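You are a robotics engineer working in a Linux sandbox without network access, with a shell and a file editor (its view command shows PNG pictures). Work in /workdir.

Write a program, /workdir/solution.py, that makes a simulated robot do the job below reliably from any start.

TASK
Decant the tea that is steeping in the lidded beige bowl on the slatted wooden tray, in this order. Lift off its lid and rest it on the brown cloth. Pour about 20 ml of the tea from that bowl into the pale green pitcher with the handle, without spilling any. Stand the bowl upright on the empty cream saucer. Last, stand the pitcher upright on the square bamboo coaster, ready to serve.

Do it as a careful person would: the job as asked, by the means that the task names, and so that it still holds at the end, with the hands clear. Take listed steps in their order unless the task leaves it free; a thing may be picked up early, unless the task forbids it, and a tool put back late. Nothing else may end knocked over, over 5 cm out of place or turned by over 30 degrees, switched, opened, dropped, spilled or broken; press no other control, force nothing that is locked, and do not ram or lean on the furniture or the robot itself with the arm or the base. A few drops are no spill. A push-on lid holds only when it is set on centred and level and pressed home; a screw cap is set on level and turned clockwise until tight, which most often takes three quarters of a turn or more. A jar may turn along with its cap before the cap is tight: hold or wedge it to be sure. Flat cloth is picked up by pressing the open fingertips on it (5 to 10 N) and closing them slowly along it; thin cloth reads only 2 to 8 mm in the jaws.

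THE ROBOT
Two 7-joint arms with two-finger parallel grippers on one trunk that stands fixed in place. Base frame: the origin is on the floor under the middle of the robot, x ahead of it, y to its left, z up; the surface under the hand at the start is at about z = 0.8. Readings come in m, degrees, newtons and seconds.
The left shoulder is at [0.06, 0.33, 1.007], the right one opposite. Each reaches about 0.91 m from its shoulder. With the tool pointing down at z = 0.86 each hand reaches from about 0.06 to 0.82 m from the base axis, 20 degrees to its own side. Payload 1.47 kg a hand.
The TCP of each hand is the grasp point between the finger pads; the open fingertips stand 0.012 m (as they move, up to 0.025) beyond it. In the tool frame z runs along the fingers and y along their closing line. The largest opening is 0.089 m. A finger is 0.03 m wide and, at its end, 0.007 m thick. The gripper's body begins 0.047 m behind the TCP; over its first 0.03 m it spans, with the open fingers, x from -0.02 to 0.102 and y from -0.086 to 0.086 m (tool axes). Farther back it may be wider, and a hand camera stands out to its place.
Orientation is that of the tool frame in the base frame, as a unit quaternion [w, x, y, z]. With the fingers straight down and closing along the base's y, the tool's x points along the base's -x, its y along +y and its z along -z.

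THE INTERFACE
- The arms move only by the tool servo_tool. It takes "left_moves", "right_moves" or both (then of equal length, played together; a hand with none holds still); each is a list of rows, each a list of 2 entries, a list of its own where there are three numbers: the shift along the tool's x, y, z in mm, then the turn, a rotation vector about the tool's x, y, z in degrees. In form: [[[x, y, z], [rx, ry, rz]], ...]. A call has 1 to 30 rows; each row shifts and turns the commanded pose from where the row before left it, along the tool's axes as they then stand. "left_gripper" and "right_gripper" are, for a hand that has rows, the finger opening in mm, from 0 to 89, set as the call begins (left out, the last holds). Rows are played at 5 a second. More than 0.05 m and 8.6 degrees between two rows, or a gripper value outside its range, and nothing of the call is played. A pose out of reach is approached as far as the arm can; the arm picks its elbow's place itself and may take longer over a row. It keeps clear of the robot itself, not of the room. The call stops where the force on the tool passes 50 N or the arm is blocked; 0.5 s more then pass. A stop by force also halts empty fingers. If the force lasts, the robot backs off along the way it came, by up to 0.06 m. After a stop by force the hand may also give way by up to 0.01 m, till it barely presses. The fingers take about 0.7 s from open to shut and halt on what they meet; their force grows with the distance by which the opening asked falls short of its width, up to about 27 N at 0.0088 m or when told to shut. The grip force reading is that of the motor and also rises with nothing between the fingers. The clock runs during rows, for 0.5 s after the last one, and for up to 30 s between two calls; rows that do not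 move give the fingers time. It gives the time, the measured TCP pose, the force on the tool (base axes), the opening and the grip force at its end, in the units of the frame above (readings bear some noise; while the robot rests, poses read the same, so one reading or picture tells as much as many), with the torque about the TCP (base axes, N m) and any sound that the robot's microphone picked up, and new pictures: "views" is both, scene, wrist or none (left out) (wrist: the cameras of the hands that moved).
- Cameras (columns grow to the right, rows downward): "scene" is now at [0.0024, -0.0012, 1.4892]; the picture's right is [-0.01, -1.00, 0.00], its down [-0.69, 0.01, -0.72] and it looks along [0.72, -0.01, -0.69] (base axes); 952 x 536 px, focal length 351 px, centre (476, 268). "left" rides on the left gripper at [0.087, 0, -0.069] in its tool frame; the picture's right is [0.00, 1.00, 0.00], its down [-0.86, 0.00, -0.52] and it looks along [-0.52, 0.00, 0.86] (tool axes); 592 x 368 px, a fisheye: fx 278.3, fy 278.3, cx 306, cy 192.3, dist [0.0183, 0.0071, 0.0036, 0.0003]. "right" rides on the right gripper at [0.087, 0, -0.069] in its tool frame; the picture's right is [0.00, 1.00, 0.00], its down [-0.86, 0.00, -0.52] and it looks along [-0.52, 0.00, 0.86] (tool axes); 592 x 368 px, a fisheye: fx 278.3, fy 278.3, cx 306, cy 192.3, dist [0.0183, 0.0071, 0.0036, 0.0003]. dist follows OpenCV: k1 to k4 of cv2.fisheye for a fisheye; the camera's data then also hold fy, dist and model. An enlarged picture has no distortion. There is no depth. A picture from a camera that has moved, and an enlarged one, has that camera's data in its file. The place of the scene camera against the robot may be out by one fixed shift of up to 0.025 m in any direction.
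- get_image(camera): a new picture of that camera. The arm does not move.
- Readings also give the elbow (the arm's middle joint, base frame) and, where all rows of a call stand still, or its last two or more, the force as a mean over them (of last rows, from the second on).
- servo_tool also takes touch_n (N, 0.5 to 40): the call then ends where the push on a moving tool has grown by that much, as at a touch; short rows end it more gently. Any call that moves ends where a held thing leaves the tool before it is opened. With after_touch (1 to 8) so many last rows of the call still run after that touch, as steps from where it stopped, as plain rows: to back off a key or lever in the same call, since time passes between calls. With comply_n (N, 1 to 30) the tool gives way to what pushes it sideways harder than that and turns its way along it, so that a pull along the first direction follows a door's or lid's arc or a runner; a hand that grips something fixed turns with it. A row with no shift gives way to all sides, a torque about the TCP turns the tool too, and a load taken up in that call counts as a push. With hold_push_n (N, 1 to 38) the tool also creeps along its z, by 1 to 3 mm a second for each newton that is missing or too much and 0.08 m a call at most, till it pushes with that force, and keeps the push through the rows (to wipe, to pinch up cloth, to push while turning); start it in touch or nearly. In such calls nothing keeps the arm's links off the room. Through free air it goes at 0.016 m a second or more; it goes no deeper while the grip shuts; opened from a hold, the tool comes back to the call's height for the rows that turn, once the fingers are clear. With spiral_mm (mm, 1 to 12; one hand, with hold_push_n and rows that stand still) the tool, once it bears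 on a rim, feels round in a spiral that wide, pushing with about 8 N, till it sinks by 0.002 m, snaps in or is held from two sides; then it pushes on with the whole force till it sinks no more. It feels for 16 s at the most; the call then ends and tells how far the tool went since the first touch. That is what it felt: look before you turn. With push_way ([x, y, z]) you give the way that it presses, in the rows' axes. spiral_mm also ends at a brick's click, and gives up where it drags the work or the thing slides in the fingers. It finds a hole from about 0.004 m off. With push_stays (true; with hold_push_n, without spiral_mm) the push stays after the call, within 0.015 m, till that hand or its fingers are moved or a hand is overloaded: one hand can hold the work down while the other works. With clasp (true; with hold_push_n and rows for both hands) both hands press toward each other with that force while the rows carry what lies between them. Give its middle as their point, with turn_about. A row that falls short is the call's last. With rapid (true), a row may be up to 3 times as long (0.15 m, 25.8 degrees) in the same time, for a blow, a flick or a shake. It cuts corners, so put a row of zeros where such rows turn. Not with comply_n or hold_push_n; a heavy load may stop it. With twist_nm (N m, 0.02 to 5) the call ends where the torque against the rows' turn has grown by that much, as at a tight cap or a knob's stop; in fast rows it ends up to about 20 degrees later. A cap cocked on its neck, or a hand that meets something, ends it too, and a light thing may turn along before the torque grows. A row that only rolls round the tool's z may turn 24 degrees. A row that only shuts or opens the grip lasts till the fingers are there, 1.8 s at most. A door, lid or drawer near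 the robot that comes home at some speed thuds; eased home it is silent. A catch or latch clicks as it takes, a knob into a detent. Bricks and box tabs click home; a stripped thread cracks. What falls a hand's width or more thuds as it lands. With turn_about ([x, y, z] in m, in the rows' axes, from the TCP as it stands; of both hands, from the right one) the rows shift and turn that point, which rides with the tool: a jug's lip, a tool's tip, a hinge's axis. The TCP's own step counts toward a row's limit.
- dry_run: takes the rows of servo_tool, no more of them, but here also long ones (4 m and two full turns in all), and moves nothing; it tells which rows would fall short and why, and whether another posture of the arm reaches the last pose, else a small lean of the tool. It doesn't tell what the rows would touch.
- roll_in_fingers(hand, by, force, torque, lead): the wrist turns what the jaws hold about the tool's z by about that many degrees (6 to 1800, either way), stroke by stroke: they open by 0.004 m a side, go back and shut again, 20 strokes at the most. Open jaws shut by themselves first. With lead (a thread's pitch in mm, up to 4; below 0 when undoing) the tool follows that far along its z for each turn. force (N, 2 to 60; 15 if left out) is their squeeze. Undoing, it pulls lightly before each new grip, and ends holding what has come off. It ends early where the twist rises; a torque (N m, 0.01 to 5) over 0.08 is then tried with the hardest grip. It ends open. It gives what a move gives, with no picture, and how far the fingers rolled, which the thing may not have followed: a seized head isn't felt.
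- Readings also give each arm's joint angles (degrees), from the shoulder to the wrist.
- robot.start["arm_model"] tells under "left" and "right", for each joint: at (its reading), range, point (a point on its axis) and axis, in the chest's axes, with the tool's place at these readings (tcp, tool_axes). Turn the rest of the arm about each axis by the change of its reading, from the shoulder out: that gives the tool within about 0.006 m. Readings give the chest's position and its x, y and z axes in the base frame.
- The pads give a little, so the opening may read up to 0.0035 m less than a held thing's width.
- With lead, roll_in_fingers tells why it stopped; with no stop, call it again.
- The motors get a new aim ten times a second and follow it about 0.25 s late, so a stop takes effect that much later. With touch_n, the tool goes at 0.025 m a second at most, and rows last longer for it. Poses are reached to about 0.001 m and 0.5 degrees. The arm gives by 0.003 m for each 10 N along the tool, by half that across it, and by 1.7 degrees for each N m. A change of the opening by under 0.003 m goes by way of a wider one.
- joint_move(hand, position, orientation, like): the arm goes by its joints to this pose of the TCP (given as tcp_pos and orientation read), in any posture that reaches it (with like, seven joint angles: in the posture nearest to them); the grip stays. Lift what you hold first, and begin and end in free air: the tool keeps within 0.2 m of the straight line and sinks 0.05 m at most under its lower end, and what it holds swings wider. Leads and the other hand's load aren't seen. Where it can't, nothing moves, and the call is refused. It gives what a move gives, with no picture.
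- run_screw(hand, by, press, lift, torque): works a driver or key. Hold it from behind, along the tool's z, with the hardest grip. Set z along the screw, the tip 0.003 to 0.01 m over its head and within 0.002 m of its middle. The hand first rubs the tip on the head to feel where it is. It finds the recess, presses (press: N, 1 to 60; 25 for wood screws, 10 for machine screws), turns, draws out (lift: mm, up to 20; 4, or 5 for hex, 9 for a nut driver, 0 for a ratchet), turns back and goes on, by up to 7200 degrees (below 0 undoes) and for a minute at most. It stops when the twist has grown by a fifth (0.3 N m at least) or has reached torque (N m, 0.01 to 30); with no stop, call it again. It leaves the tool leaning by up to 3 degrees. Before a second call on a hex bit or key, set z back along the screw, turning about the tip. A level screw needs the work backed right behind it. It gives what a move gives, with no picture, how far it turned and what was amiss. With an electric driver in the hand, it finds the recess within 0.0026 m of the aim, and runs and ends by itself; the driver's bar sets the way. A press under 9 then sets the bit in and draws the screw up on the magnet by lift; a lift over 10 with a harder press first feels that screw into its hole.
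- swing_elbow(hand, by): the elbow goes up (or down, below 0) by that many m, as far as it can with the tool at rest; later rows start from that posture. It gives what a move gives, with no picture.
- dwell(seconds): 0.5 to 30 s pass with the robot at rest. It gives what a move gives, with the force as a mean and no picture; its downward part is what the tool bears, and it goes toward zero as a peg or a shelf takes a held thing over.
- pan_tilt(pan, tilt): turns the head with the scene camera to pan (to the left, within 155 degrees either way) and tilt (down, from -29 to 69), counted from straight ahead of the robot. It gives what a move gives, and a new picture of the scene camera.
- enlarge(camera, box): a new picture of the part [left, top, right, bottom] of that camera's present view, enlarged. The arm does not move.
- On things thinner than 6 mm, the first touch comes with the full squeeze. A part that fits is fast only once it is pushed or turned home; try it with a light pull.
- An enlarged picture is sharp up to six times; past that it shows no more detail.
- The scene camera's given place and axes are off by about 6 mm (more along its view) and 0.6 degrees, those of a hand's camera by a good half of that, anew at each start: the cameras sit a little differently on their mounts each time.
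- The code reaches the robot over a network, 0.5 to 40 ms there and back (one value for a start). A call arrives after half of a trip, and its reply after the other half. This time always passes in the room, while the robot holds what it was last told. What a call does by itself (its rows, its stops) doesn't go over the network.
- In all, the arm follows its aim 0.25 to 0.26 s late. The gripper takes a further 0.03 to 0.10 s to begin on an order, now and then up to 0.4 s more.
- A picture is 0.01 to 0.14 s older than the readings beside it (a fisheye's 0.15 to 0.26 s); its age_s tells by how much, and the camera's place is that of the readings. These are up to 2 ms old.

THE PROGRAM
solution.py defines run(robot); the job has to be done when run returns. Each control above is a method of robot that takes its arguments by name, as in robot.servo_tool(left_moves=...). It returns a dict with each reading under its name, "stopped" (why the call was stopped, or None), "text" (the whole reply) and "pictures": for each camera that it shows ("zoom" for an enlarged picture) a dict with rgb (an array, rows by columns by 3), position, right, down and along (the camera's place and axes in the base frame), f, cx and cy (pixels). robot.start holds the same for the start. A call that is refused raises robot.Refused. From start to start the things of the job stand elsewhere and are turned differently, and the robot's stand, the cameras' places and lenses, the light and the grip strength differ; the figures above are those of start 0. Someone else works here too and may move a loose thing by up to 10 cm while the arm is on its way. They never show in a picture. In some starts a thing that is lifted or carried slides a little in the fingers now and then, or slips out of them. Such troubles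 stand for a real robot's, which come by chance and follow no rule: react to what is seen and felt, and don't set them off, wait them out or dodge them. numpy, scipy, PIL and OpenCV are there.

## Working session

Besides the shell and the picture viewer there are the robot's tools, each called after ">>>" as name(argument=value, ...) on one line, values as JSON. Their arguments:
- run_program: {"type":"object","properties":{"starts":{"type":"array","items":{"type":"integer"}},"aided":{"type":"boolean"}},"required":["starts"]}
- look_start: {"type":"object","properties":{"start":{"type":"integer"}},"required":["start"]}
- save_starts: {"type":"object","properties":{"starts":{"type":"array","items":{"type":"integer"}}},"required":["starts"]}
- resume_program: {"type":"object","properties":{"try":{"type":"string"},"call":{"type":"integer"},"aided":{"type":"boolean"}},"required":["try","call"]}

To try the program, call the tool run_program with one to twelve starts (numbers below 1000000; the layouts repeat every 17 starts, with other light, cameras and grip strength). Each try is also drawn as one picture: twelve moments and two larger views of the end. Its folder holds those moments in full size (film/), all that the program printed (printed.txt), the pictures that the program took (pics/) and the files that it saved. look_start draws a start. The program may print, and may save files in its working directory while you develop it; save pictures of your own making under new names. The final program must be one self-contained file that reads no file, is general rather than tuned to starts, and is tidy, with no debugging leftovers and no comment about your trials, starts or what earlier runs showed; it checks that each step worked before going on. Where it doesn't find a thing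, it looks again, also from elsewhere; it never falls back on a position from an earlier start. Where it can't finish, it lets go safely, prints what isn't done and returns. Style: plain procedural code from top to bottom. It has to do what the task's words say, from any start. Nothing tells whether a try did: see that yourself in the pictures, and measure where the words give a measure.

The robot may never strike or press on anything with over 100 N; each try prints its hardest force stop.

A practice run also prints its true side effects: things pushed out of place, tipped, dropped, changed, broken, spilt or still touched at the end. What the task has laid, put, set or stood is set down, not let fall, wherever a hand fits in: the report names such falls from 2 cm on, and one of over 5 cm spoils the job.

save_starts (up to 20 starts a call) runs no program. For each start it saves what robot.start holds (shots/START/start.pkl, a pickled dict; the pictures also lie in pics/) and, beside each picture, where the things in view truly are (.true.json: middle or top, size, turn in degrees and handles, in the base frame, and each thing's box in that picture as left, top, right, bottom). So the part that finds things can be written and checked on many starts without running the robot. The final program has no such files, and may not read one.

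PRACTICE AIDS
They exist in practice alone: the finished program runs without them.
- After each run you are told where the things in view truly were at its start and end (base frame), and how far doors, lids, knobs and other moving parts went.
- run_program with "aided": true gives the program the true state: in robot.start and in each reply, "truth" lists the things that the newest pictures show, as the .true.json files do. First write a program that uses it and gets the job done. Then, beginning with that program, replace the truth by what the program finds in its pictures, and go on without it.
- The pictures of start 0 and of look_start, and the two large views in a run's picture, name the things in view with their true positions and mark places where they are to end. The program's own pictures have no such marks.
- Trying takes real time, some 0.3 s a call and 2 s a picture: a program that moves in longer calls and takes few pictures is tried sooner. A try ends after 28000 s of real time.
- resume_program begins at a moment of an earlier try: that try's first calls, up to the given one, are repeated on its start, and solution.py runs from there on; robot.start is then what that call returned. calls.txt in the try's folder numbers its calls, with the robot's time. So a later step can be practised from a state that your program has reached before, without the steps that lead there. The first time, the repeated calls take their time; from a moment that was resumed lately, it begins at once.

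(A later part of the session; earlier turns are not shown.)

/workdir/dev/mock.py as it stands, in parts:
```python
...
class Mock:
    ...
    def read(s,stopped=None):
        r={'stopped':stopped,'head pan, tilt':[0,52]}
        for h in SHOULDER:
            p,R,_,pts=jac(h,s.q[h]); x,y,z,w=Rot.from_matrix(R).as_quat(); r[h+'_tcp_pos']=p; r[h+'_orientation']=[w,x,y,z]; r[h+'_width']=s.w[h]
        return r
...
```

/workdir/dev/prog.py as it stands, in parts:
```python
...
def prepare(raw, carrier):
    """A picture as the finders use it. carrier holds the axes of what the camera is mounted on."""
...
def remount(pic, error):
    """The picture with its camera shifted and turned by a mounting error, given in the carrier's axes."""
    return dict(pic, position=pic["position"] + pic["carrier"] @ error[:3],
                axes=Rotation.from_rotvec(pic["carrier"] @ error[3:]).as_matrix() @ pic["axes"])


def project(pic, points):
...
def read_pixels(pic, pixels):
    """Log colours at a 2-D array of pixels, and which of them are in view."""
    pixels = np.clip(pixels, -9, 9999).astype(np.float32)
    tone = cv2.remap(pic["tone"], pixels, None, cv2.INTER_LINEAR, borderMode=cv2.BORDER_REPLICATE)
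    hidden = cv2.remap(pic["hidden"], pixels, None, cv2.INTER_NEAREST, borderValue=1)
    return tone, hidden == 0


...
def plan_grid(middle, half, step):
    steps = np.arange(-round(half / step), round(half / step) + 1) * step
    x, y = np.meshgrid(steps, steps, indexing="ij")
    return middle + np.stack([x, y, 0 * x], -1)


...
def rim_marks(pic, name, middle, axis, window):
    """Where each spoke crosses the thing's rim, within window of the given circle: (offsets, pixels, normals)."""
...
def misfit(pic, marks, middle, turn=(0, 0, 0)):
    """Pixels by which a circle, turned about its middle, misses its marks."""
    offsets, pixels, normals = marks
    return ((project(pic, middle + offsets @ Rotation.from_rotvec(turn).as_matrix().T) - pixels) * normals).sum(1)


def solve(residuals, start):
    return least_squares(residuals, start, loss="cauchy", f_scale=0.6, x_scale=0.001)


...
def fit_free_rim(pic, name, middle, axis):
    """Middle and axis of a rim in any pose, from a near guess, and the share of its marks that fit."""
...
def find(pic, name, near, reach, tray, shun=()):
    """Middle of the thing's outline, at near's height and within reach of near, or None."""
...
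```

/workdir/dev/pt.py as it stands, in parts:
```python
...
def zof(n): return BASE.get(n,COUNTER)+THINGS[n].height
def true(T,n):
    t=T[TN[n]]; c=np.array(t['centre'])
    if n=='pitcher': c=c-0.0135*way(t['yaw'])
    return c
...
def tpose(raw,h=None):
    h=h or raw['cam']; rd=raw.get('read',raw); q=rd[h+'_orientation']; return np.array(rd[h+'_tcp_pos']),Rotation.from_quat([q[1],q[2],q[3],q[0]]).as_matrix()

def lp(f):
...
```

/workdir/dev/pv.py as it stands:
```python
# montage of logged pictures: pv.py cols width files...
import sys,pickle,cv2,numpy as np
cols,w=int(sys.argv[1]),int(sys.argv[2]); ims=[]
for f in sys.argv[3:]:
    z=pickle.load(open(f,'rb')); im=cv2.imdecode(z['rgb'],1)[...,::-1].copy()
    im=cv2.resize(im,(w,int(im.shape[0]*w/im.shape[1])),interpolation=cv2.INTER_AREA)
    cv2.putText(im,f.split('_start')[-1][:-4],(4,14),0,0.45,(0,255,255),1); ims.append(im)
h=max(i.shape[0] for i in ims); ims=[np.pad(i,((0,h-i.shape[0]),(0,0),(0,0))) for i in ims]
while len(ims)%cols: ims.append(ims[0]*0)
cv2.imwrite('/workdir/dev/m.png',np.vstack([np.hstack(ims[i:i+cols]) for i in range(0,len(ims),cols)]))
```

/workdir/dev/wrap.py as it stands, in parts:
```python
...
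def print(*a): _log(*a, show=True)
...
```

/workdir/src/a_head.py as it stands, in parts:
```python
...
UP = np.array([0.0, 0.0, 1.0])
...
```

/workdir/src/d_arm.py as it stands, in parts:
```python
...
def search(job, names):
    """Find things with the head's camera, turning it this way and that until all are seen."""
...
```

View /workdir/dev/m.png

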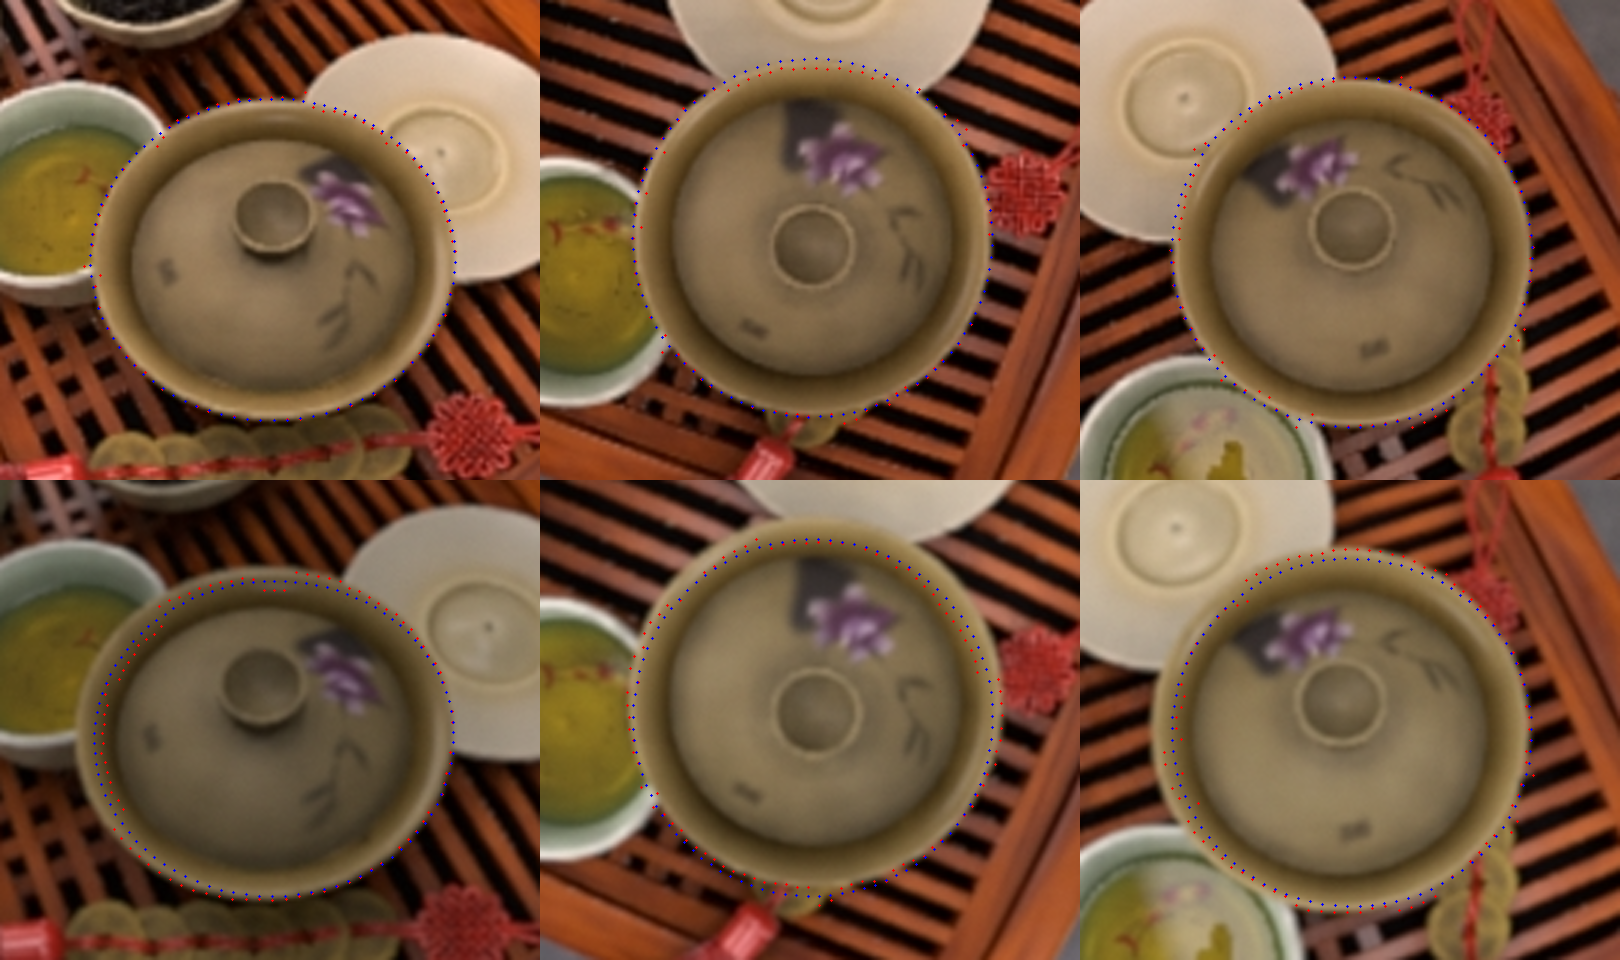

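```bash
cd /workdir && cat > dev/t14.py <<'E'
exec(open('/workdir/dev/pt.py').read())
import re
np.set_printoptions(precision=2)
def raw_pic(f):
    pic,z=lp(f); m=z['job']['mount'][z['cam']]
    p,R=tpose(z); q=prepare(z,R); q['tone']=pic['tone']; q['hidden']=pic['hidden']; return q,z
def views_of(run,cam='right'):
    L=open(run+'/log.txt').read().split('\n'); out=[]
    for i,l in enumerate(L):
        if 'lift_bowl/take' in l: break
        m=re.search(r'picture (\d+) \S+ '+cam,l)
        if m and 'find bowl [' in L[i+1]:
            pic,z=raw_pic(glob.glob('%s/%02d_*.pkl'%(run,int(m.group(1))))[0])
            t=np.array(z['truth']['gaiwan bowl']['centre']); t[2]=zof('bowl')
            p=find(pic,'bowl',t,0.03,z['job']['tray'])
            mid,ax,sh=fit_free_rim(pic,'bowl',p,UP)
            off,px,nr=rim_marks(pic,'bowl',mid,ax,0.0015)
            off=off*[1,1,0]; off*=0.046/np.linalg.norm(off,axis=1,keepdims=True)
            out.append((pic,(off,px,nr),t,sh,z))
    return out
if __name__=='__main__':
  for run in sorted(glob.glob('/workdir/runs/02[01]*')):
    V=views_of(run); t=V[0][2]
    for fs in (0,1):
        def res(x):
            return np.concatenate([misfit(dict(remount(p,x[:6]),focal=p['focal']*(1+fs*x[8])),m,t+[*x[6:8],0]) for p,m,*_ in V])
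        f=solve(res,least_squares(res,np.zeros(9),loss='soft_l1',x_scale=.001).x)
        A=np.array([[0,1,0],[-.854,0,-.52],[-.52,0,.854]])
        print(run[-11:],len(V),'cam shift',A@f.x[:3]*1000,'rot',A@f.x[3:6]*57.3,'bowl',f.x[6:8]*1000,'f %.3f'%f.x[8],'med %.2f'%np.median(abs(f.fun)),'share %.2f'%min(v[3] for v in V))
E
python3 dev/t14.py
```

```text
020_start36 8 cam shift [-2.65  3.17 -0.7 ] rot [-0.15  0.61  0.35] bowl [-0.03  0.59] f 0.000 med 0.47 share 0.64
020_start36 8 cam shift [-2.93  2.91 -3.61] rot [-0.22  0.68  0.37] bowl [-0.07  0.58] f 0.014 med 0.43 share 0.64
020_start37 8 cam shift [-0.24 -0.3  -2.42] rot [0.39 0.11 0.35] bowl [ 0.06 -0.03] f 0.000 med 0.60 share 0.65
020_start37 8 cam shift [-0.16 -0.13 -0.73] rot [0.44 0.08 0.35] bowl [ 0.07 -0.02] f -0.008 med 0.57 share 0.65
020_start38 7 cam shift [ 0.99 -2.43  4.05] rot [-0.    0.57  0.03] bowl [-0.3   0.48] f 0.000 med 0.48 share 0.70
020_start38 7 cam shift [ 0.84 -2.87  1.79] rot [-0.13  0.6   0.02] bowl [-0.35  0.5 ] f 0.011 med 0.47 share 0.70
020_start39 7 cam shift [ 0.84 -1.41  6.1 ] rot [0.08 0.35 0.68] bowl [-0.12 -0.1 ] f 0.000 med 0.52 share 0.69
020_start39 7 cam shift [ 0.57 -1.95  2.82] rot [-0.07  0.41  0.71] bowl [-0.16 -0.07] f 0.016 med 0.47 share 0.69
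020_start41 8 cam shift [-1.53 -2.95 -1.08] rot [0.11 0.28 0.29] bowl [0.19 0.1 ] f 0.000 med 0.54 share 0.61
020_start41 8 cam shift [-1.76 -3.28 -3.16] rot [0.01 0.35 0.31] bowl [0.15 0.11] f 0.010 med 0.52 share 0.61
020_start42 7 cam shift [-0.58 -1.   -2.69] rot [ 0.08  0.21 -0.03] bowl [ 0.37 -0.99] f 0.000 med 0.42 share 0.58
020_start42 7 cam shift [-0.69 -1.2  -4.3 ] rot [ 0.03  0.24 -0.02] bowl [ 0.38 -0.99] f 0.008 med 0.41 share 0.58
020_start43 8 cam shift [0.66 0.38 1.02] rot [-0.35  0.35  0.19] bowl [ 0.25 -0.9 ] f 0.000 med 0.69 share 0.59
020_start43 8 cam shift [ 0.55 -0.11 -1.44] rot [-0.48  0.36  0.18] bowl [ 0.24 -0.85] f 0.012 med 0.66 share 0.59
020_start44 7 cam shift [-0.52 -0.78 -0.25] rot [ 0.32 -0.07 -0.72] bowl [-0.22  0.28] f 0.000 med 0.51 share 0.65
020_start44 7 cam shift [-0.58 -0.98 -1.33] rot [ 0.26 -0.05 -0.72] bowl [-0.23  0.29] f 0.005 med 0.52 share 0.65
021_start43 8 cam shift [ 0.7  -0.36  0.9 ] rot [-0.59  0.19  0.51] bowl [ 0.04 -0.61] f 0.000 med 0.63 share 0.62
021_start43 8 cam shift [ 0.48 -0.9  -2.16] rot [-0.73  0.24  0.52] bowl [-0.02 -0.58] f 0.015 med 0.61 share 0.62
021_start45 7 cam shift [-2.77  1.99  2.61] rot [-0.07  0.46  0.13] bowl [-0.11  0.02] f 0.000 med 0.62 share 0.67
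021_start45 7 cam shift [-2.85  1.28 -3.25] rot [-0.27  0.47  0.09] bowl [-0.17  0.03] f 0.029 med 0.56 share 0.67
021_start46 8 cam shift [ 2.8   1.31 -1.42] rot [ 0.19  0.06 -0.21] bowl [-0.06 -0.14] f 0.000 med 0.55 share 0.59
021_start46 8 cam shift [ 2.61  0.96 -4.47] rot [ 0.09  0.12 -0.17] bowl [-0.07 -0.15] f 0.015 med 0.52 share 0.59
021_start47 7 cam shift [ 2.05  1.23 -0.27] rot [ 0.23  0.03 -0.81] bowl [-0.16  0.34] f 0.000 med 0.49 share 0.66
021_start47 7 cam shift [ 1.69  0.96 -3.76] rot [ 0.14  0.13 -0.69] bowl [-0.21  0.3 ] f 0.017 med 0.45 share 0.66
021_start48 7 cam shift [-0.86 -0.32  7.34] rot [-0.3   0.42  0.08] bowl [-0.48 -0.02] f 0.000 med 0.54 share 0.70
021_start48 7 cam shift [-0.82 -0.68  4.09] rot [-0.4   0.39  0.06] bowl [-0.48  0.  ] f 0.016 med 0.52 share 0.70
021_start49 8 cam shift [-4.85 -2.59  3.89] rot [-0.02  0.06  0.22] bowl [0.01 0.37] f 0.000 med 0.72 share 0.62
021_start49 8 cam shift [-4.19 -1.99  8.76] rot [ 0.18 -0.16  0.12] bowl [0.15 0.39] f -0.024 med 0.70 share 0.62
021_start50 8 cam shift [1.62 1.12 5.05] rot [-0.13 -0.39 -0.39] bowl [ 0.01 -0.08] f 0.000 med 0.57 share 0.61
021_start50 8 cam shift [1.31 0.71 2.08] rot [-0.24 -0.3  -0.36] bowl [-0.01 -0.05] f 0.015 med 0.56 share 0.61
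021_start51 7 cam shift [-0.43  0.91 -0.24] rot [-0.05 -0.01 -0.55] bowl [0.07 0.21] f 0.000 med 0.64 share 0.60
021_start51 7 cam shift [-0.52  0.53 -2.49] rot [-0.15  0.01 -0.53] bowl [0.09 0.24] f 0.011 med 0.63 share 0.60
021_start52 20 cam shift [0.61 4.83 9.75] rot [-0.31 -0.05 -1.14] bowl [0.01 0.5 ] f 0.000 med 0.55 share 0.62
021_start52 20 cam shift [ 0.84  5.04 11.28] rot [-0.25 -0.11 -1.23] bowl [0.02 0.51] f -0.007 med 0.56 share 0.62
021_start53 8 cam shift [-4.46  1.37  3.12] rot [0.12 0.51 0.46] bowl [-0.27  0.38] f 0.000 med 0.51 share 0.65
021_start53 8 cam shift [-4.34  1.33 -0.12] rot [0.1  0.47 0.49] bowl [-0.29  0.4 ] f 0.016 med 0.48 share 0.65
```

```bash
cd /workdir && grep -h -E "OTHER|MOVED" runs/02[01]*/log.txt | grep -v "^0.0" | cut -c1-120 | head -40; grep -v "held" runs/021_start47/log.txt | cut -c1-200 | sed -n 25,90p
```

```text
122.1 MOVED saucer [0.756, -0.203, 0.857] [0.752, -0.202, 0.857] 0
43.5 OTHER green leaf [0.731, -0.023, 0.851] [0.761, -0.014, 0.851]
40.5 OTHER green leaf [0.681, 0.027, 0.851] [0.711, 0.036, 0.851]
77.8 MOVED bowl [0.674, -0.177, 0.878] [0.675, -0.174, 0.881] 1
140.1 MOVED bowl [0.767, -0.213, 0.882] [0.733, -0.27, 0.896] 16
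141.8 MOVED bowl [0.733, -0.27, 0.896] [0.736, -0.25, 0.914] 21
143.8 MOVED bowl [0.736, -0.25, 0.914] [0.715, -0.268, 0.915] 21
145.8 MOVED bowl [0.715, -0.268, 0.915] [0.697, -0.289, 0.913] 21
147.9 MOVED bowl [0.697, -0.289, 0.913] [0.68, -0.309, 0.915] 21
149.9 MOVED bowl [0.68, -0.309, 0.915] [0.656, -0.335, 0.913] 21
151.9 MOVED bowl [0.656, -0.335, 0.913] [0.638, -0.357, 0.916] 21
153.3 MOVED bowl [0.638, -0.357, 0.916] [0.6, -0.405, 0.83] 56
156.3 MOVED bowl [0.6, -0.405, 0.83] [0.57, -0.378, 0.83] 56
65.4 OTHER green leaf [0.681, 0.077, 0.851] [0.711, 0.086, 0.851]
41.9 OTHER green leaf [0.681, -0.023, 0.851] [0.711, -0.014, 0.851]
42.4 OTHER green leaf [0.681, 0.027, 0.851] [0.711, 0.036, 0.851]
152.9 MOVED saucer [0.756, -0.153, 0.858] [0.752, -0.152, 0.857] 0
41.7 OTHER green leaf [0.681, 0.027, 0.851] [0.711, 0.036, 0.851]
44.0 OTHER green leaf [0.681, 0.027, 0.851] [0.711, 0.036, 0.851]
28.4 look_round/calibrate/calibrate/sight r [612.8, -106.8, 999.7] [43.0, 6.0, -15.0, 117.0, -56.0, 35.0, 86.0] [0.4, 0.8, -0.2] 0.0889 0.1  
28.4    picture 8 look_round/calibrate/calibrate/sight/picture right
28.4    find bowl [675.1, -124.8, 905.5] score 0.97 err [1.1, 2.2]
28.4    mount [-1.2, 0.7, -1.0] [-0.19, 0.25, -0.44] err [-0.2, 0.3]
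28.4 ===== rest_lid
30.6 rest_lid/park/rise/shift r [613.7, -106.2, 1029.9] [43.0, 4.0, -14.0, 115.0, -52.0, 38.0, 81.0] [-0.4, -0.1, -0.4] 0.0889 0.0  
33.1 rest_lid/park/travel r [470.0, -379.5, 1220.1] [-9.0, -42.0, -1.0, 131.0, 9.0, 46.0, -13.0] [-0.1, -0.2, -0.3] 0.0889 0.0  
35.9 rest_lid/calibrate/calibrate/go_over/travel l [642.0, -102.0, 1052.0] [36.0, 27.0, 1.0, 80.0, -1.0, 42.0, 1.0] [-0.2, -0.6, 0.2] 0.0889 0.0  
38.2 rest_lid/calibrate/calibrate/go_over/sight l [641.1, -103.5, 1049.4] [36.0, 27.0, 1.0, 80.0, -1.0, 41.0, 0.0] [0.3, -0.1, 0.5] 0.0889 0.0  
38.2    picture 9 rest_lid/calibrate/calibrate/go_over/sight/picture left
38.2    find bowl [675.1, -126.9, 905.5] score 0.94 err [1.1, 0.1]
41.8 rest_lid/calibrate/calibrate/sight l [669.9, -42.7, 980.1] [-11.0, 43.0, 44.0, 85.0, 41.0, 43.0, -96.0] [0.0, -0.5, 0.8] 0.0889 0.1  
41.8    picture 10 rest_lid/calibrate/calibrate/sight/picture left
41.8    find bowl [674.7, -128.3, 905.5] score 0.97 err [0.7, -1.3]
45.3 rest_lid/calibrate/calibrate/sight l [656.8, -108.8, 1014.0] [32.0, 37.0, 5.0, 67.0, 2.0, 52.0, -13.0] [0.1, 0.0, -0.8] 0.0889 0.0  
45.3    picture 11 rest_lid/calibrate/calibrate/sight/picture left
45.3    find bowl [674.8, -127.3, 905.5] score 0.96 err [0.8, -0.3]
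48.8 rest_lid/calibrate/calibrate/sight l [611.3, -125.8, 999.8] [70.0, 31.0, -31.0, 90.0, -29.0, 33.0, 65.0] [0.2, -1.5, 0.9] 0.0889 0.0  
48.8    picture 12 rest_lid/calibrate/calibrate/sight/picture left
48.8    find bowl [674.9, -128.0, 905.5] score 0.97 err [0.9, -1.0]
48.8    mount [4.2, 1.4, -2.7] [0.06, -0.45, 0.17] err [-0.1, -1.3]
51.8 rest_lid/sight l [674.8, -128.0, 995.7] [33.0, 34.0, 5.0, 82.0, -6.0, 23.0, 4.0] [0.0, 0.1, -0.2] 0.0889 0.0  
51.8    picture 13 rest_lid/sight/picture left
51.8    find bowl [674.5, -127.2, 905.5] score 0.96 err [0.5, -0.2]
56.2 rest_lid/take l [673.5, -126.7, 941.5] [33.0, 38.0, 4.0, 86.0, -7.0, 17.0, 5.0] [0.7, 0.3, 0.2] 0.0414 0.2  
57.7 rest_lid/take/set_fingers l [673.6, -126.5, 941.8] [33.0, 38.0, 4.0, 86.0, -7.0, 17.0, 5.0] [0.3, -0.4, 0.7] 0.0206 24.2  
59.9 rest_lid/shift l [673.8, -128.0, 980.1] [33.0, 35.0, 5.0, 83.0, -6.0, 22.0, 4.0] [0.6, -0.1, -1.0] 0.0206 23.8  
65.4 rest_lid/sight l [487.5, 368.1, 981.1] [-12.0, -22.0, -3.0, 147.0, 49.0, 40.0, -87.0] [-0.5, 0.1, 0.0] 0.0206 24.0  
65.4 OTHER green leaf [0.681, 0.077, 0.851] [0.711, 0.086, 0.851]
65.4    picture 14 rest_lid/sight/picture left
65.4    find cloth None score 0.18 err None
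65.4    picture 15 rest_lid/sight/search/picture scene
65.4    find cloth [564.0, 312.0, 804.0] score 0.83 err [1.0, -20.0]
69.0 rest_lid/sight l [490.0, 367.6, 981.0] [-12.0, -22.0, -3.0, 146.0, 49.0, 40.0, -87.0] [1.4, 0.1, -0.5] 0.0206 23.9  
69.0    picture 16 rest_lid/sight/picture left
69.0    find cloth None score 0.16 err None
69.0    picture 17 rest_lid/sight/search/picture scene
69.0    find cloth [564.0, 312.0, 804.0] score 0.83 err [1.0, -20.0]
72.6 rest_lid/sight l [491.4, 367.5, 980.7] [-12.0, -22.0, -3.0, 146.0, 50.0, 40.0, -88.0] [-0.2, 0.0, -0.7] 0.0206 23.6  
72.6    picture 18 rest_lid/sight/picture left
72.6    find cloth None score 0.22 err None
72.6    picture 19 rest_lid/sight/search/picture scene
72.6    find cloth [564.0, 312.0, 804.0] score 0.83 err [1.0, -20.0]
76.3 rest_lid/sight l [491.2, 366.6, 981.8] [-12.0, -22.0, -3.0, 146.0, 50.0, 40.0, -87.0] [-0.3, -0.3, -0.9] 0.0206 24.1  
76.3    picture 20 rest_lid/sight/picture left
76.3    find cloth None score 0.23 err None
76.3    picture 21 rest_lid/sight/search/picture scene
76.3    find cloth [564.0, 312.0, 804.0] score 0.83 err [1.0, -20.0]
80.1 rest_lid/sight l [491.6, 366.3, 980.2] [-12.0, -22.0, -3.0, 146.0, 50.0, 40.0, -87.0] [-0.2, -0.1, -1.0] 0.0206 24.2  
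80.1    picture 22 rest_lid/sight/picture left
80.1    find cloth None score 0.25 err None
80.1    picture 23 rest_lid/sight/search/picture scene
80.1    find cloth [564.0, 312.0, 804.0] score 0.82 err [1.0, -20.0]
83.8 rest_lid/sight l [491.5, 367.4, 980.0] [-12.0, -21.0, -4.0, 146.0, 50.0, 40.0, -88.0] [-0.3, 0.7, -0.9] 0.0206 23.4  
83.8    picture 24 rest_lid/sight/picture left
83.8    find cloth None score 0.15 err None
83.8    picture 25 rest_lid/sight/search/picture scene
83.8    find cloth [564.0, 312.0, 804.0] score 0.83 err [1.0, -20.0]
83.8 rest_lid: can't get a steady view of the cloth
83.8 ===== let_go
86.6 let_go/park/travel r [470.3, -379.5, 1220.0] [-9.0, -42.0, -1.0, 131.0, 9.0, 46.0, -13.0] [0.5, 0.9, 0.2] 0.0889 0.1  
88.2 let_go l [491.6, 366.7, 981.0] [-12.0, -22.0, -3.0, 146.0, 50.0, 40.0, -88.0] [-0.6, -0.1, -0.9] 0.0206 23.7  
93.7 let_go l [675.7, -125.5, 980.7] [32.0, 35.0, 6.0, 83.0, -8.0, 22.0, 6.0] [-0.3, -1.1, -0.6] 0.0206 23.4  
95.5 let_go/set_down l [673.8, -126.8, 967.4] [31.0, 36.0, 7.0, 84.0, -8.0, 20.0, 5.0] [1.3, 0.0, -0.6] 0.0206 23.8  
100.3 let_go/set_down l [672.9, -125.8, 942.1] [32.0, 38.0, 6.0, 86.0, -9.0, 17.0, 6.0] [0.6, 0.0, 0.2] 0.0206 24.1  stopped in row 22 (left hand): the force on the tool changed by as much as was aske
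101.5 let_go/set_down/set_fingers l [672.9, -125.5, 942.9] [32.0, 37.0, 6.0, 86.0, -9.0, 17.0, 6.0] [-0.4, -0.2, 0.1] 0.0219 0.1  
```

```bash
cd /workdir && grep -v "held" runs/021_start43/log.txt | cut -c1-200 | grep -A75 -m1 "== stand_pitcher" | grep -v "let_go/"; grep -E "coaster" runs/02*/log.txt | grep find | cut -c1-120
```

```text
140.6 ===== stand_pitcher
143.1 stand_pitcher/go_over/rise/shift r [771.5, -257.6, 1030.9] [-21.0, 34.0, 17.0, 84.0, 72.0, 56.0, -109.0] [0.5, 0.1, -0.3] 0.0848 0.1  
145.9 stand_pitcher/go_over/travel r [382.0, -292.8, 1017.9] [7.0, -58.0, 0.0, 164.0, 0.0, 42.0, 0.0] [-0.6, -0.8, 1.0] 0.0848 0.1  
147.5 stand_pitcher/go_over/sight r [382.3, -292.8, 1018.0] [7.0, -58.0, 0.0, 164.0, 0.0, 42.0, 0.0] [0.7, 0.0, 0.4] 0.0848 0.0  
147.5    picture 25 stand_pitcher/go_over/sight/picture right
147.5    find pitcher [423.8, -288.6, 873.0] score 0.96 err [0.3, -1.1]
147.5    handle 88.0 88.0
151.4 stand_pitcher r [423.8, -288.4, 953.7] [26.0, -20.0, -18.0, 138.0, -7.0, 61.0, -59.0] [1.1, -0.7, 0.6] 0.0887 0.1  
153.1 stand_pitcher/sight r [423.4, -288.5, 913.2] [26.0, -17.0, -19.0, 143.0, -7.0, 54.0, -60.0] [0.1, -0.1, 0.8] 0.0887 0.1  
153.1    picture 26 stand_pitcher/sight/picture right
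153.1    find pitcher [421.9, -289.8, 873.0] score 0.73 err [-1.6, -2.3]
157.4 stand_pitcher/take r [422.0, -289.4, 859.7] [26.0, -11.0, -20.0, 148.0, -6.0, 43.0, -61.0] [0.7, -0.2, -0.5] 0.0887 0.0  
158.9 stand_pitcher/take/set_fingers r [422.2, -289.4, 860.0] [26.0, -11.0, -20.0, 148.0, -6.0, 43.0, -61.0] [1.4, 0.1, 0.5] 0.0755 27.9  
161.1 stand_pitcher/shift r [422.0, -289.7, 895.5] [26.0, -16.0, -19.0, 145.0, -7.0, 50.0, -60.0] [-0.3, -0.4, -1.8] 0.0755 28.1  
164.6 stand_pitcher/sight r [426.0, -562.5, 911.1] [9.0, -4.0, -41.0, 130.0, -3.0, 53.0, -83.0] [0.1, -0.1, -0.7] 0.0726 28.1  
164.6 SLID pitcher [15.0, -4.0, 22.0] [16.0, -3.0, 27.0] 0
164.6    picture 27 stand_pitcher/sight/picture right
164.6    find coaster None score 0.47 err None
164.6    picture 28 stand_pitcher/sight/search/picture scene
164.6    find coaster [420.0, -556.0, 807.0] score 0.60 err [-1.0, 18.0]
167.3 stand_pitcher/sight r [419.3, -555.6, 912.3] [9.0, -7.0, -40.0, 132.0, -5.0, 53.0, -81.0] [0.7, -0.3, -2.2] 0.0726 28.3  
167.3    picture 29 stand_pitcher/sight/picture right
167.3    find coaster None score 0.51 err None
167.3    picture 30 stand_pitcher/sight/search/picture scene
167.3    find coaster None score 0.55 err None
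169.8    picture 31 stand_pitcher/sight/search/picture scene
169.8    find coaster None score 0.53 err None
172.3    picture 32 stand_pitcher/sight/search/picture scene
172.3    find coaster [416.0, -552.0, 807.0] score 0.57 err [-5.0, 22.0]
174.6 stand_pitcher/sight r [417.0, -550.8, 912.6] [9.0, -8.0, -40.0, 133.0, -6.0, 53.0, -80.0] [-0.1, 0.2, -1.5] 0.0726 27.4  
174.6    picture 33 stand_pitcher/sight/picture right
174.6    find coaster None score 0.51 err None
176.3    picture 34 stand_pitcher/sight/search/picture scene
176.3    find coaster None score 0.50 err None
178.4    picture 35 stand_pitcher/sight/search/picture scene
178.4    find coaster None score 0.49 err None
180.8    picture 36 stand_pitcher/sight/search/picture scene
180.8    find coaster None score 0.52 err None
182.8    picture 37 stand_pitcher/sight/search/picture scene
182.8    find coaster None score 0.48 err None
182.8 stand_pitcher: can't see the coaster
182.8 ===== let_go
186.9 let_go r [416.6, -550.8, 997.3] [11.0, -14.0, -39.0, 124.0, -10.0, 68.0, -77.0] [-0.1, -0.9, -1.9] 0.0726 28.0  
190.4 let_go r [422.2, -289.7, 997.1] [24.0, -23.0, -15.0, 134.0, -6.0, 68.0, -60.0] [-0.2, -0.2, -2.2] 0.0726 27.7  
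199.1      now at pitcher [0.424, -0.274, 0.837] 0
208.5 ===== stand_pitcher
209.8 stand_pitcher/go_over/travel r [381.4, -293.9, 1017.9] [6.0, -59.0, 0.0, 164.0, 0.0, 42.0, 0.0] [1.1, -0.2, -0.4] 0.0885 0.1  
211.4 stand_pitcher/go_over/sight r [382.8, -294.0, 1018.5] [6.0, -58.0, 0.0, 164.0, 0.0, 42.0, 0.0] [1.2, 0.7, -0.6] 0.0885 0.1  
211.4    picture 38 stand_pitcher/go_over/sight/picture right
211.4    find pitcher [423.0, -288.9, 873.0] score 0.89 err [0.9, -1.5]
211.4    handle 82.0 82.0
215.3 stand_pitcher r [422.1, -289.3, 953.7] [26.0, -21.0, -18.0, 139.0, -7.0, 61.0, -59.0] [0.0, -0.9, 0.1] 0.0885 0.0  
217.0 stand_pitcher/sight r [423.4, -289.1, 912.8] [26.0, -17.0, -19.0, 143.0, -7.0, 54.0, -59.0] [0.5, -0.2, 1.0] 0.0885 0.0  
217.0    picture 39 stand_pitcher/sight/picture right
217.0    find pitcher [421.5, -290.1, 873.0] score 0.70 err [-0.6, -2.8]
221.3 stand_pitcher/take r [421.7, -290.0, 860.0] [26.0, -11.0, -20.0, 148.0, -5.0, 43.0, -61.0] [-0.9, 0.6, -0.4] 0.0885 0.0  
222.8 stand_pitcher/take/set_fingers r [421.8, -290.0, 860.1] [26.0, -11.0, -20.0, 148.0, -5.0, 43.0, -61.0] [0.5, -0.4, 0.2] 0.0742 28.1  
225.0 stand_pitcher/shift r [421.9, -289.6, 894.9] [26.0, -16.0, -19.0, 145.0, -6.0, 50.0, -60.0] [0.7, 0.6, -1.6] 0.0742 28.2  
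228.5 stand_pitcher/sight r [417.1, -553.0, 911.0] [9.0, -7.0, -40.0, 133.0, -6.0, 53.0, -81.0] [-1.2, 0.0, -0.4] 0.0728 27.9  
228.5 SLID pitcher [15.0, -3.0, 23.0] [16.0, -2.0, 27.0] 0
228.5    picture 40 stand_pitcher/sight/picture right
228.5    find coaster None score 0.53 err None
230.0    picture 41 stand_pitcher/sight/search/picture scene
230.0    find coaster None score 0.50 err None
232.1    picture 42 stand_pitcher/sight/search/picture scene
232.1    find coaster None score 0.49 err None
234.6    picture 43 stand_pitcher/sight/search/picture scene
runs/020_start36/log.txt:7.8    find coaster [428.0, -116.0, 807.0] score 0.87 err [-14.0, 10.0]
runs/020_start36/log.txt:155.3    find coaster [441.0, -126.8, 807.0] score 0.64 err [-1.0, -0.8]
runs/020_start37/log.txt:7.6    find coaster [452.0, -284.0, 807.0] score 0.82 err [-17.0, 27.0]
runs/020_start37/log.txt:150.2    find coaster [470.0, -309.9, 807.0] score 0.94 err [1.0, 1.1]
runs/020_start38/log.txt:8.1    find coaster [432.0, -172.0, 807.0] score 0.82 err [6.0, 6.0]
runs/020_start38/log.txt:152.9    find coaster [425.4, -177.4, 807.0] score 0.93 err [-0.6, 0.6]
runs/020_start39/log.txt:7.8    find coaster [268.0, -316.0, 807.0] score 0.87 err [-5.0, 13.0]
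runs/020_start39/log.txt:149.5    find coaster [274.6, -328.8, 807.0] score 0.88 err [1.6, 0.2]
runs/020_start41/log.txt:7.7    find coaster [316.0, -88.0, 807.0] score 0.92 err [-25.0, 11.0]
runs/020_start41/log.txt:151.0    find coaster [341.4, -99.5, 807.0] score 0.95 err [0.4, -0.5]
runs/020_start41/log.txt:152.7    find coaster [341.4, -99.5, 807.0] score 0.94 err [0.4, -0.5]
runs/020_start42/log.txt:7.6    find coaster [444.0, -284.0, 807.0] score 0.88 err [6.0, 8.0]
runs/020_start42/log.txt:149.2    find coaster [438.2, -291.2, 807.0] score 0.94 err [0.2, 0.8]
runs/020_start43/log.txt:8.6    find coaster [416.0, -572.0, 807.0] score 0.86 err [-5.0, 2.0]
runs/020_start44/log.txt:7.7    find coaster [476.0, -280.0, 807.0] score 0.88 err [4.0, -2.0]
runs/020_start44/log.txt:149.4    find coaster [471.4, -278.3, 807.0] score 0.90 err [-0.6, -0.3]
runs/021_start43/log.txt:8.8    find coaster [416.0, -572.0, 807.0] score 0.86 err [-5.0, 2.0]
runs/021_start43/log.txt:164.6    find coaster None score 0.47 err None
runs/021_start43/log.txt:164.6    find coaster [420.0, -556.0, 807.0] score 0.60 err [-1.0, 18.0]
runs/021_start43/log.txt:167.3    find coaster None score 0.51 err None
runs/021_start43/log.txt:167.3    find coaster None score 0.55 err None
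runs/021_start43/log.txt:169.8    find coaster None score 0.53 err None
runs/021_start43/log.txt:172.3    find coaster [416.0, -552.0, 807.0] score 0.57 err [-5.0, 22.0]
runs/021_start43/log.txt:174.6    find coaster None score 0.51 err None
runs/021_start43/log.txt:176.3    find coaster None score 0.50 err None
runs/021_start43/log.txt:178.4    find coaster None score 0.49 err None
runs/021_start43/log.txt:180.8    find coaster None score 0.52 err None
runs/021_start43/log.txt:182.8    find coaster None score 0.48 err None
runs/021_start43/log.txt:228.5    find coaster None score 0.53 err None
runs/021_start43/log.txt:230.0    find coaster None score 0.50 err None
runs/021_start43/log.txt:232.1    find coaster None score 0.49 err None
runs/021_start43/log.txt:234.6    find coaster None score 0.52 err None
runs/021_start43/log.txt:236.7    find coaster None score 0.48 err None
runs/021_start43/log.txt:282.4    find coaster [428.0, -574.0, 807.0] score 0.57 err [7.0, 0.0]
runs/021_start43/log.txt:284.4    find coaster [422.0, -574.0, 807.0] score 0.64 err [1.0, 0.0]
runs/021_start45/log.txt:7.7    find coaster [320.0, -232.0, 807.0] score 0.87 err [-6.0, 6.0]
runs/021_start45/log.txt:155.9    find coaster [326.0, -238.6, 807.0] score 0.94 err [0.0, -0.6]
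runs/021_start46/log.txt:8.0    find coaster [424.0, -308.0, 807.0] score 0.88 err [-17.0, 16.0]
runs/021_start47/log.txt:7.8    find coaster [296.0, -268.0, 807.0] score 0.90 err [1.0, 11.0]
runs/021_start47/log.txt:271.5    find coaster [296.2, -279.0, 807.0] score 0.77 err [1.2, 0.0]
runs/021_start47/log.txt:273.4    find coaster [294.2, -279.0, 807.0] score 0.77 err [-0.8, 0.0]
runs/021_start48/log.txt:7.7    find coaster [336.0, -260.0, 807.0] score 0.87 err [-1.0, -9.0]
runs/021_start48/log.txt:178.8    find coaster [336.5, -251.2, 807.0] score 0.94 err [-0.5, -0.2]
runs/021_start49/log.txt:7.8    find coaster [252.0, -88.0, 807.0] score 0.90 err [-20.0, 24.0]
runs/021_start49/log.txt:183.4    find coaster [271.8, -113.3, 807.0] score 0.72 err [-0.2, -1.3]
runs/021_start49/log.txt:185.3    find coaster [273.8, -111.3, 807.0] score 0.78 err [1.8, 0.7]
runs/021_start50/log.txt:8.3    find coaster [280.0, -80.0, 807.0] score 0.89 err [-18.0, 0.0]
runs/021_start50/log.txt:160.5    find coaster [297.5, -81.9, 807.0] score 0.94 err [-0.5, -1.9]
runs/021_start51/log.txt:7.7    find coaster [404.0, -224.0, 807.0] score 0.86 err [-3.0, 8.0]
runs/021_start51/log.txt:158.1    find coaster [407.3, -231.3, 807.0] score 0.75 err [0.3, 0.7]
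runs/021_start52/log.txt:8.0    find coaster [240.0, -208.0, 807.0] score 0.68 err [5.0, 10.0]
runs/021_start52/log.txt:37.7    find coaster [240.0, -208.0, 807.0] score 0.68 err [5.0, 10.0]
runs/021_start52/log.txt:65.4    find coaster [240.0, -208.0, 807.0] score 0.68 err [5.0, 10.0]
runs/021_start52/log.txt:91.3    find coaster [240.0, -208.0, 807.0] score 0.67 err [5.0, 10.0]
runs/021_start52/log.txt:119.4 Not done: finding the things, lid on the cloth, tea in the pitcher, bowl on the saucer, p
runs/021_start53/log.txt:7.8    find coaster [436.0, -124.0, 807.0] score 0.88 err [-6.0, 2.0]
runs/021_start53/log.txt:165.2    find coaster [442.5, -125.0, 807.0] score 0.63 err [0.5, 1.0]
```

```bash
cd /workdir && python3 dev/pv.py 3 592 runs/021_start47/{01,14,15}_*.pkl runs/021_start43/{27,28,30}_*.pkl $(grep -B1 "find coaster" runs/021_start53/log.txt runs/020_start36/log.txt | grep "picture.*stand" | sed -E 's/(runs[^ ]*)log.txt-[0-9.]+ +picture ([0-9]+).*/\1\2_stand_pitcher.pkl/') runs/021_start52/03_*.pkl
```

```text
(no output)
```

View /workdir/dev/m.png

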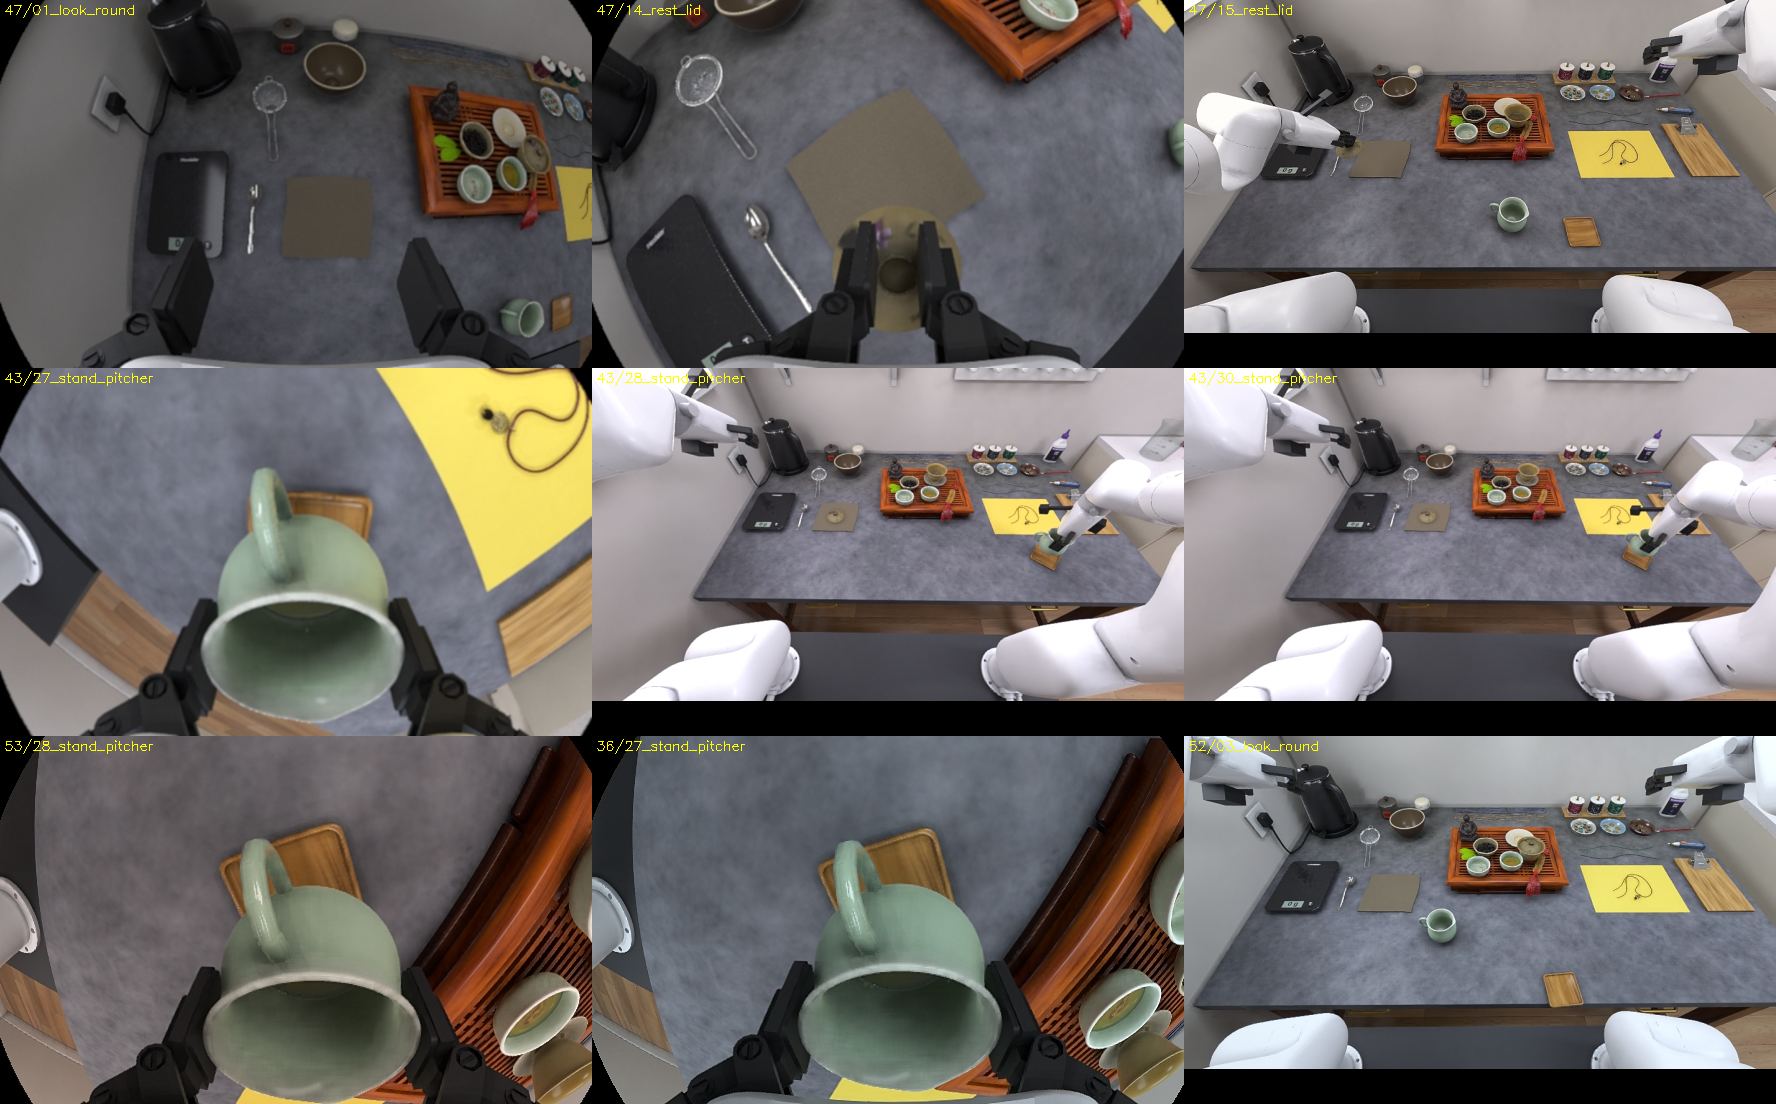

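```bash
cd /workdir && cat > dev/t15.py <<'E'
exec(open('/workdir/dev/pt.py').read())
import re
np.set_printoptions(precision=2)
def hsl(tone):
    red, blue = tone[..., 0] - tone[..., 1], tone[..., 2] - tone[..., 1]
    return np.stack([np.degrees(np.arctan2(red, -blue)), np.hypot(red, blue), tone[..., 1]],-1)
for run in sorted(glob.glob('/workdir/runs/02[01]*')):
    L=open(run+'/log.txt').read().split('\n'); done=set()
    for i,l in enumerate(L):
        m=re.search(r'picture (\d+) \S+ (\w+)',l)
        if m and 'find cloth' in L[i+1] and m.group(2) not in done and m.group(2)!='scene':
            done.add(m.group(2))
            pic,z=lp(glob.glob('%s/%02d_*.pkl'%(run,int(m.group(1))))[0])
            t=true(z['truth'],'cloth'); t[2]=.804
            g=plan_grid(t,.16,.004); tone,seen=read_pixels(pic,project(pic,g)); d=np.linalg.norm(g-t,axis=-1)
            a=hsl(tone)
            print(run[-11:],m.group(2),L[i+1].split('score')[1][:5],'cloth',np.median(a[seen&(d<.07)],0),'round',np.median(a[seen&(d>.125)],0),'grey',z['job']['grey'][m.group(2)])
E
python3 dev/t15.py
```

```text
020_start36 right  0.90 cloth [23.13  0.22 -0.15] round [-0.21  0.02 -0.14] grey [4.76 4.82 4.9 ]
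020_start37 right  0.90 cloth [24.74  0.21 -0.16] round [19.67  0.03 -0.15] grey [4.67 4.62 4.65]
020_start38 right  0.89 cloth [24.31  0.21  0.08] round [-1.84  0.03  0.09] grey [4.57 4.53 4.56]
020_start39 right  0.90 cloth [22.44  0.23 -0.18] round [ 6.89  0.02 -0.16] grey [4.65 4.64 4.68]
020_start41 right  0.90 cloth [23.87  0.22  0.07] round [17.06  0.02  0.08] grey [4.7  4.62 4.62]
020_start42 right  0.89 cloth [23.3   0.23 -0.08] round [17.29  0.02 -0.07] grey [4.73 4.69 4.71]
020_start43 right  0.90 cloth [23.01  0.23 -0.29] round [16.35  0.02 -0.27] grey [4.8  4.81 4.9 ]
020_start44 right  0.89 cloth [24.27  0.22  0.04] round [20.12  0.02  0.05] grey [4.59 4.61 4.7 ]
021_start43 right  0.90 cloth [22.95  0.23 -0.29] round [17.04  0.02 -0.27] grey [4.8  4.81 4.9 ]
021_start45 right  0.92 cloth [23.26  0.22 -0.09] round [ 2.07  0.02 -0.08] grey [4.58 4.54 4.56]
021_start46 right  0.94 cloth [24.05  0.21 -0.1 ] round [-8.71  0.03 -0.07] grey [4.76 4.66 4.67]
021_start47 left  0.18 cloth [24.3   0.22  0.4 ] round [18.42  0.02  0.4 ] grey [4.24 4.25 4.31]
021_start48 right  0.90 cloth [23.81  0.21  0.02] round [-3.42  0.02  0.04] grey [4.67 4.63 4.66]
021_start49 right  0.90 cloth [24.82  0.22  0.06] round [19.82  0.02  0.08] grey [4.82 4.81 4.82]
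021_start50 right  0.90 cloth [22.65  0.23  0.05] round [-0.54  0.02  0.06] grey [4.63 4.61 4.64]
021_start51 right  0.90 cloth [24.95  0.21 -0.06] round [ 2.3   0.03 -0.05] grey [4.75 4.69 4.66]
021_start53 right  0.90 cloth [22.61  0.23 -0.13] round [ 4.    0.02 -0.11] grey [4.55 4.49 4.51]
```

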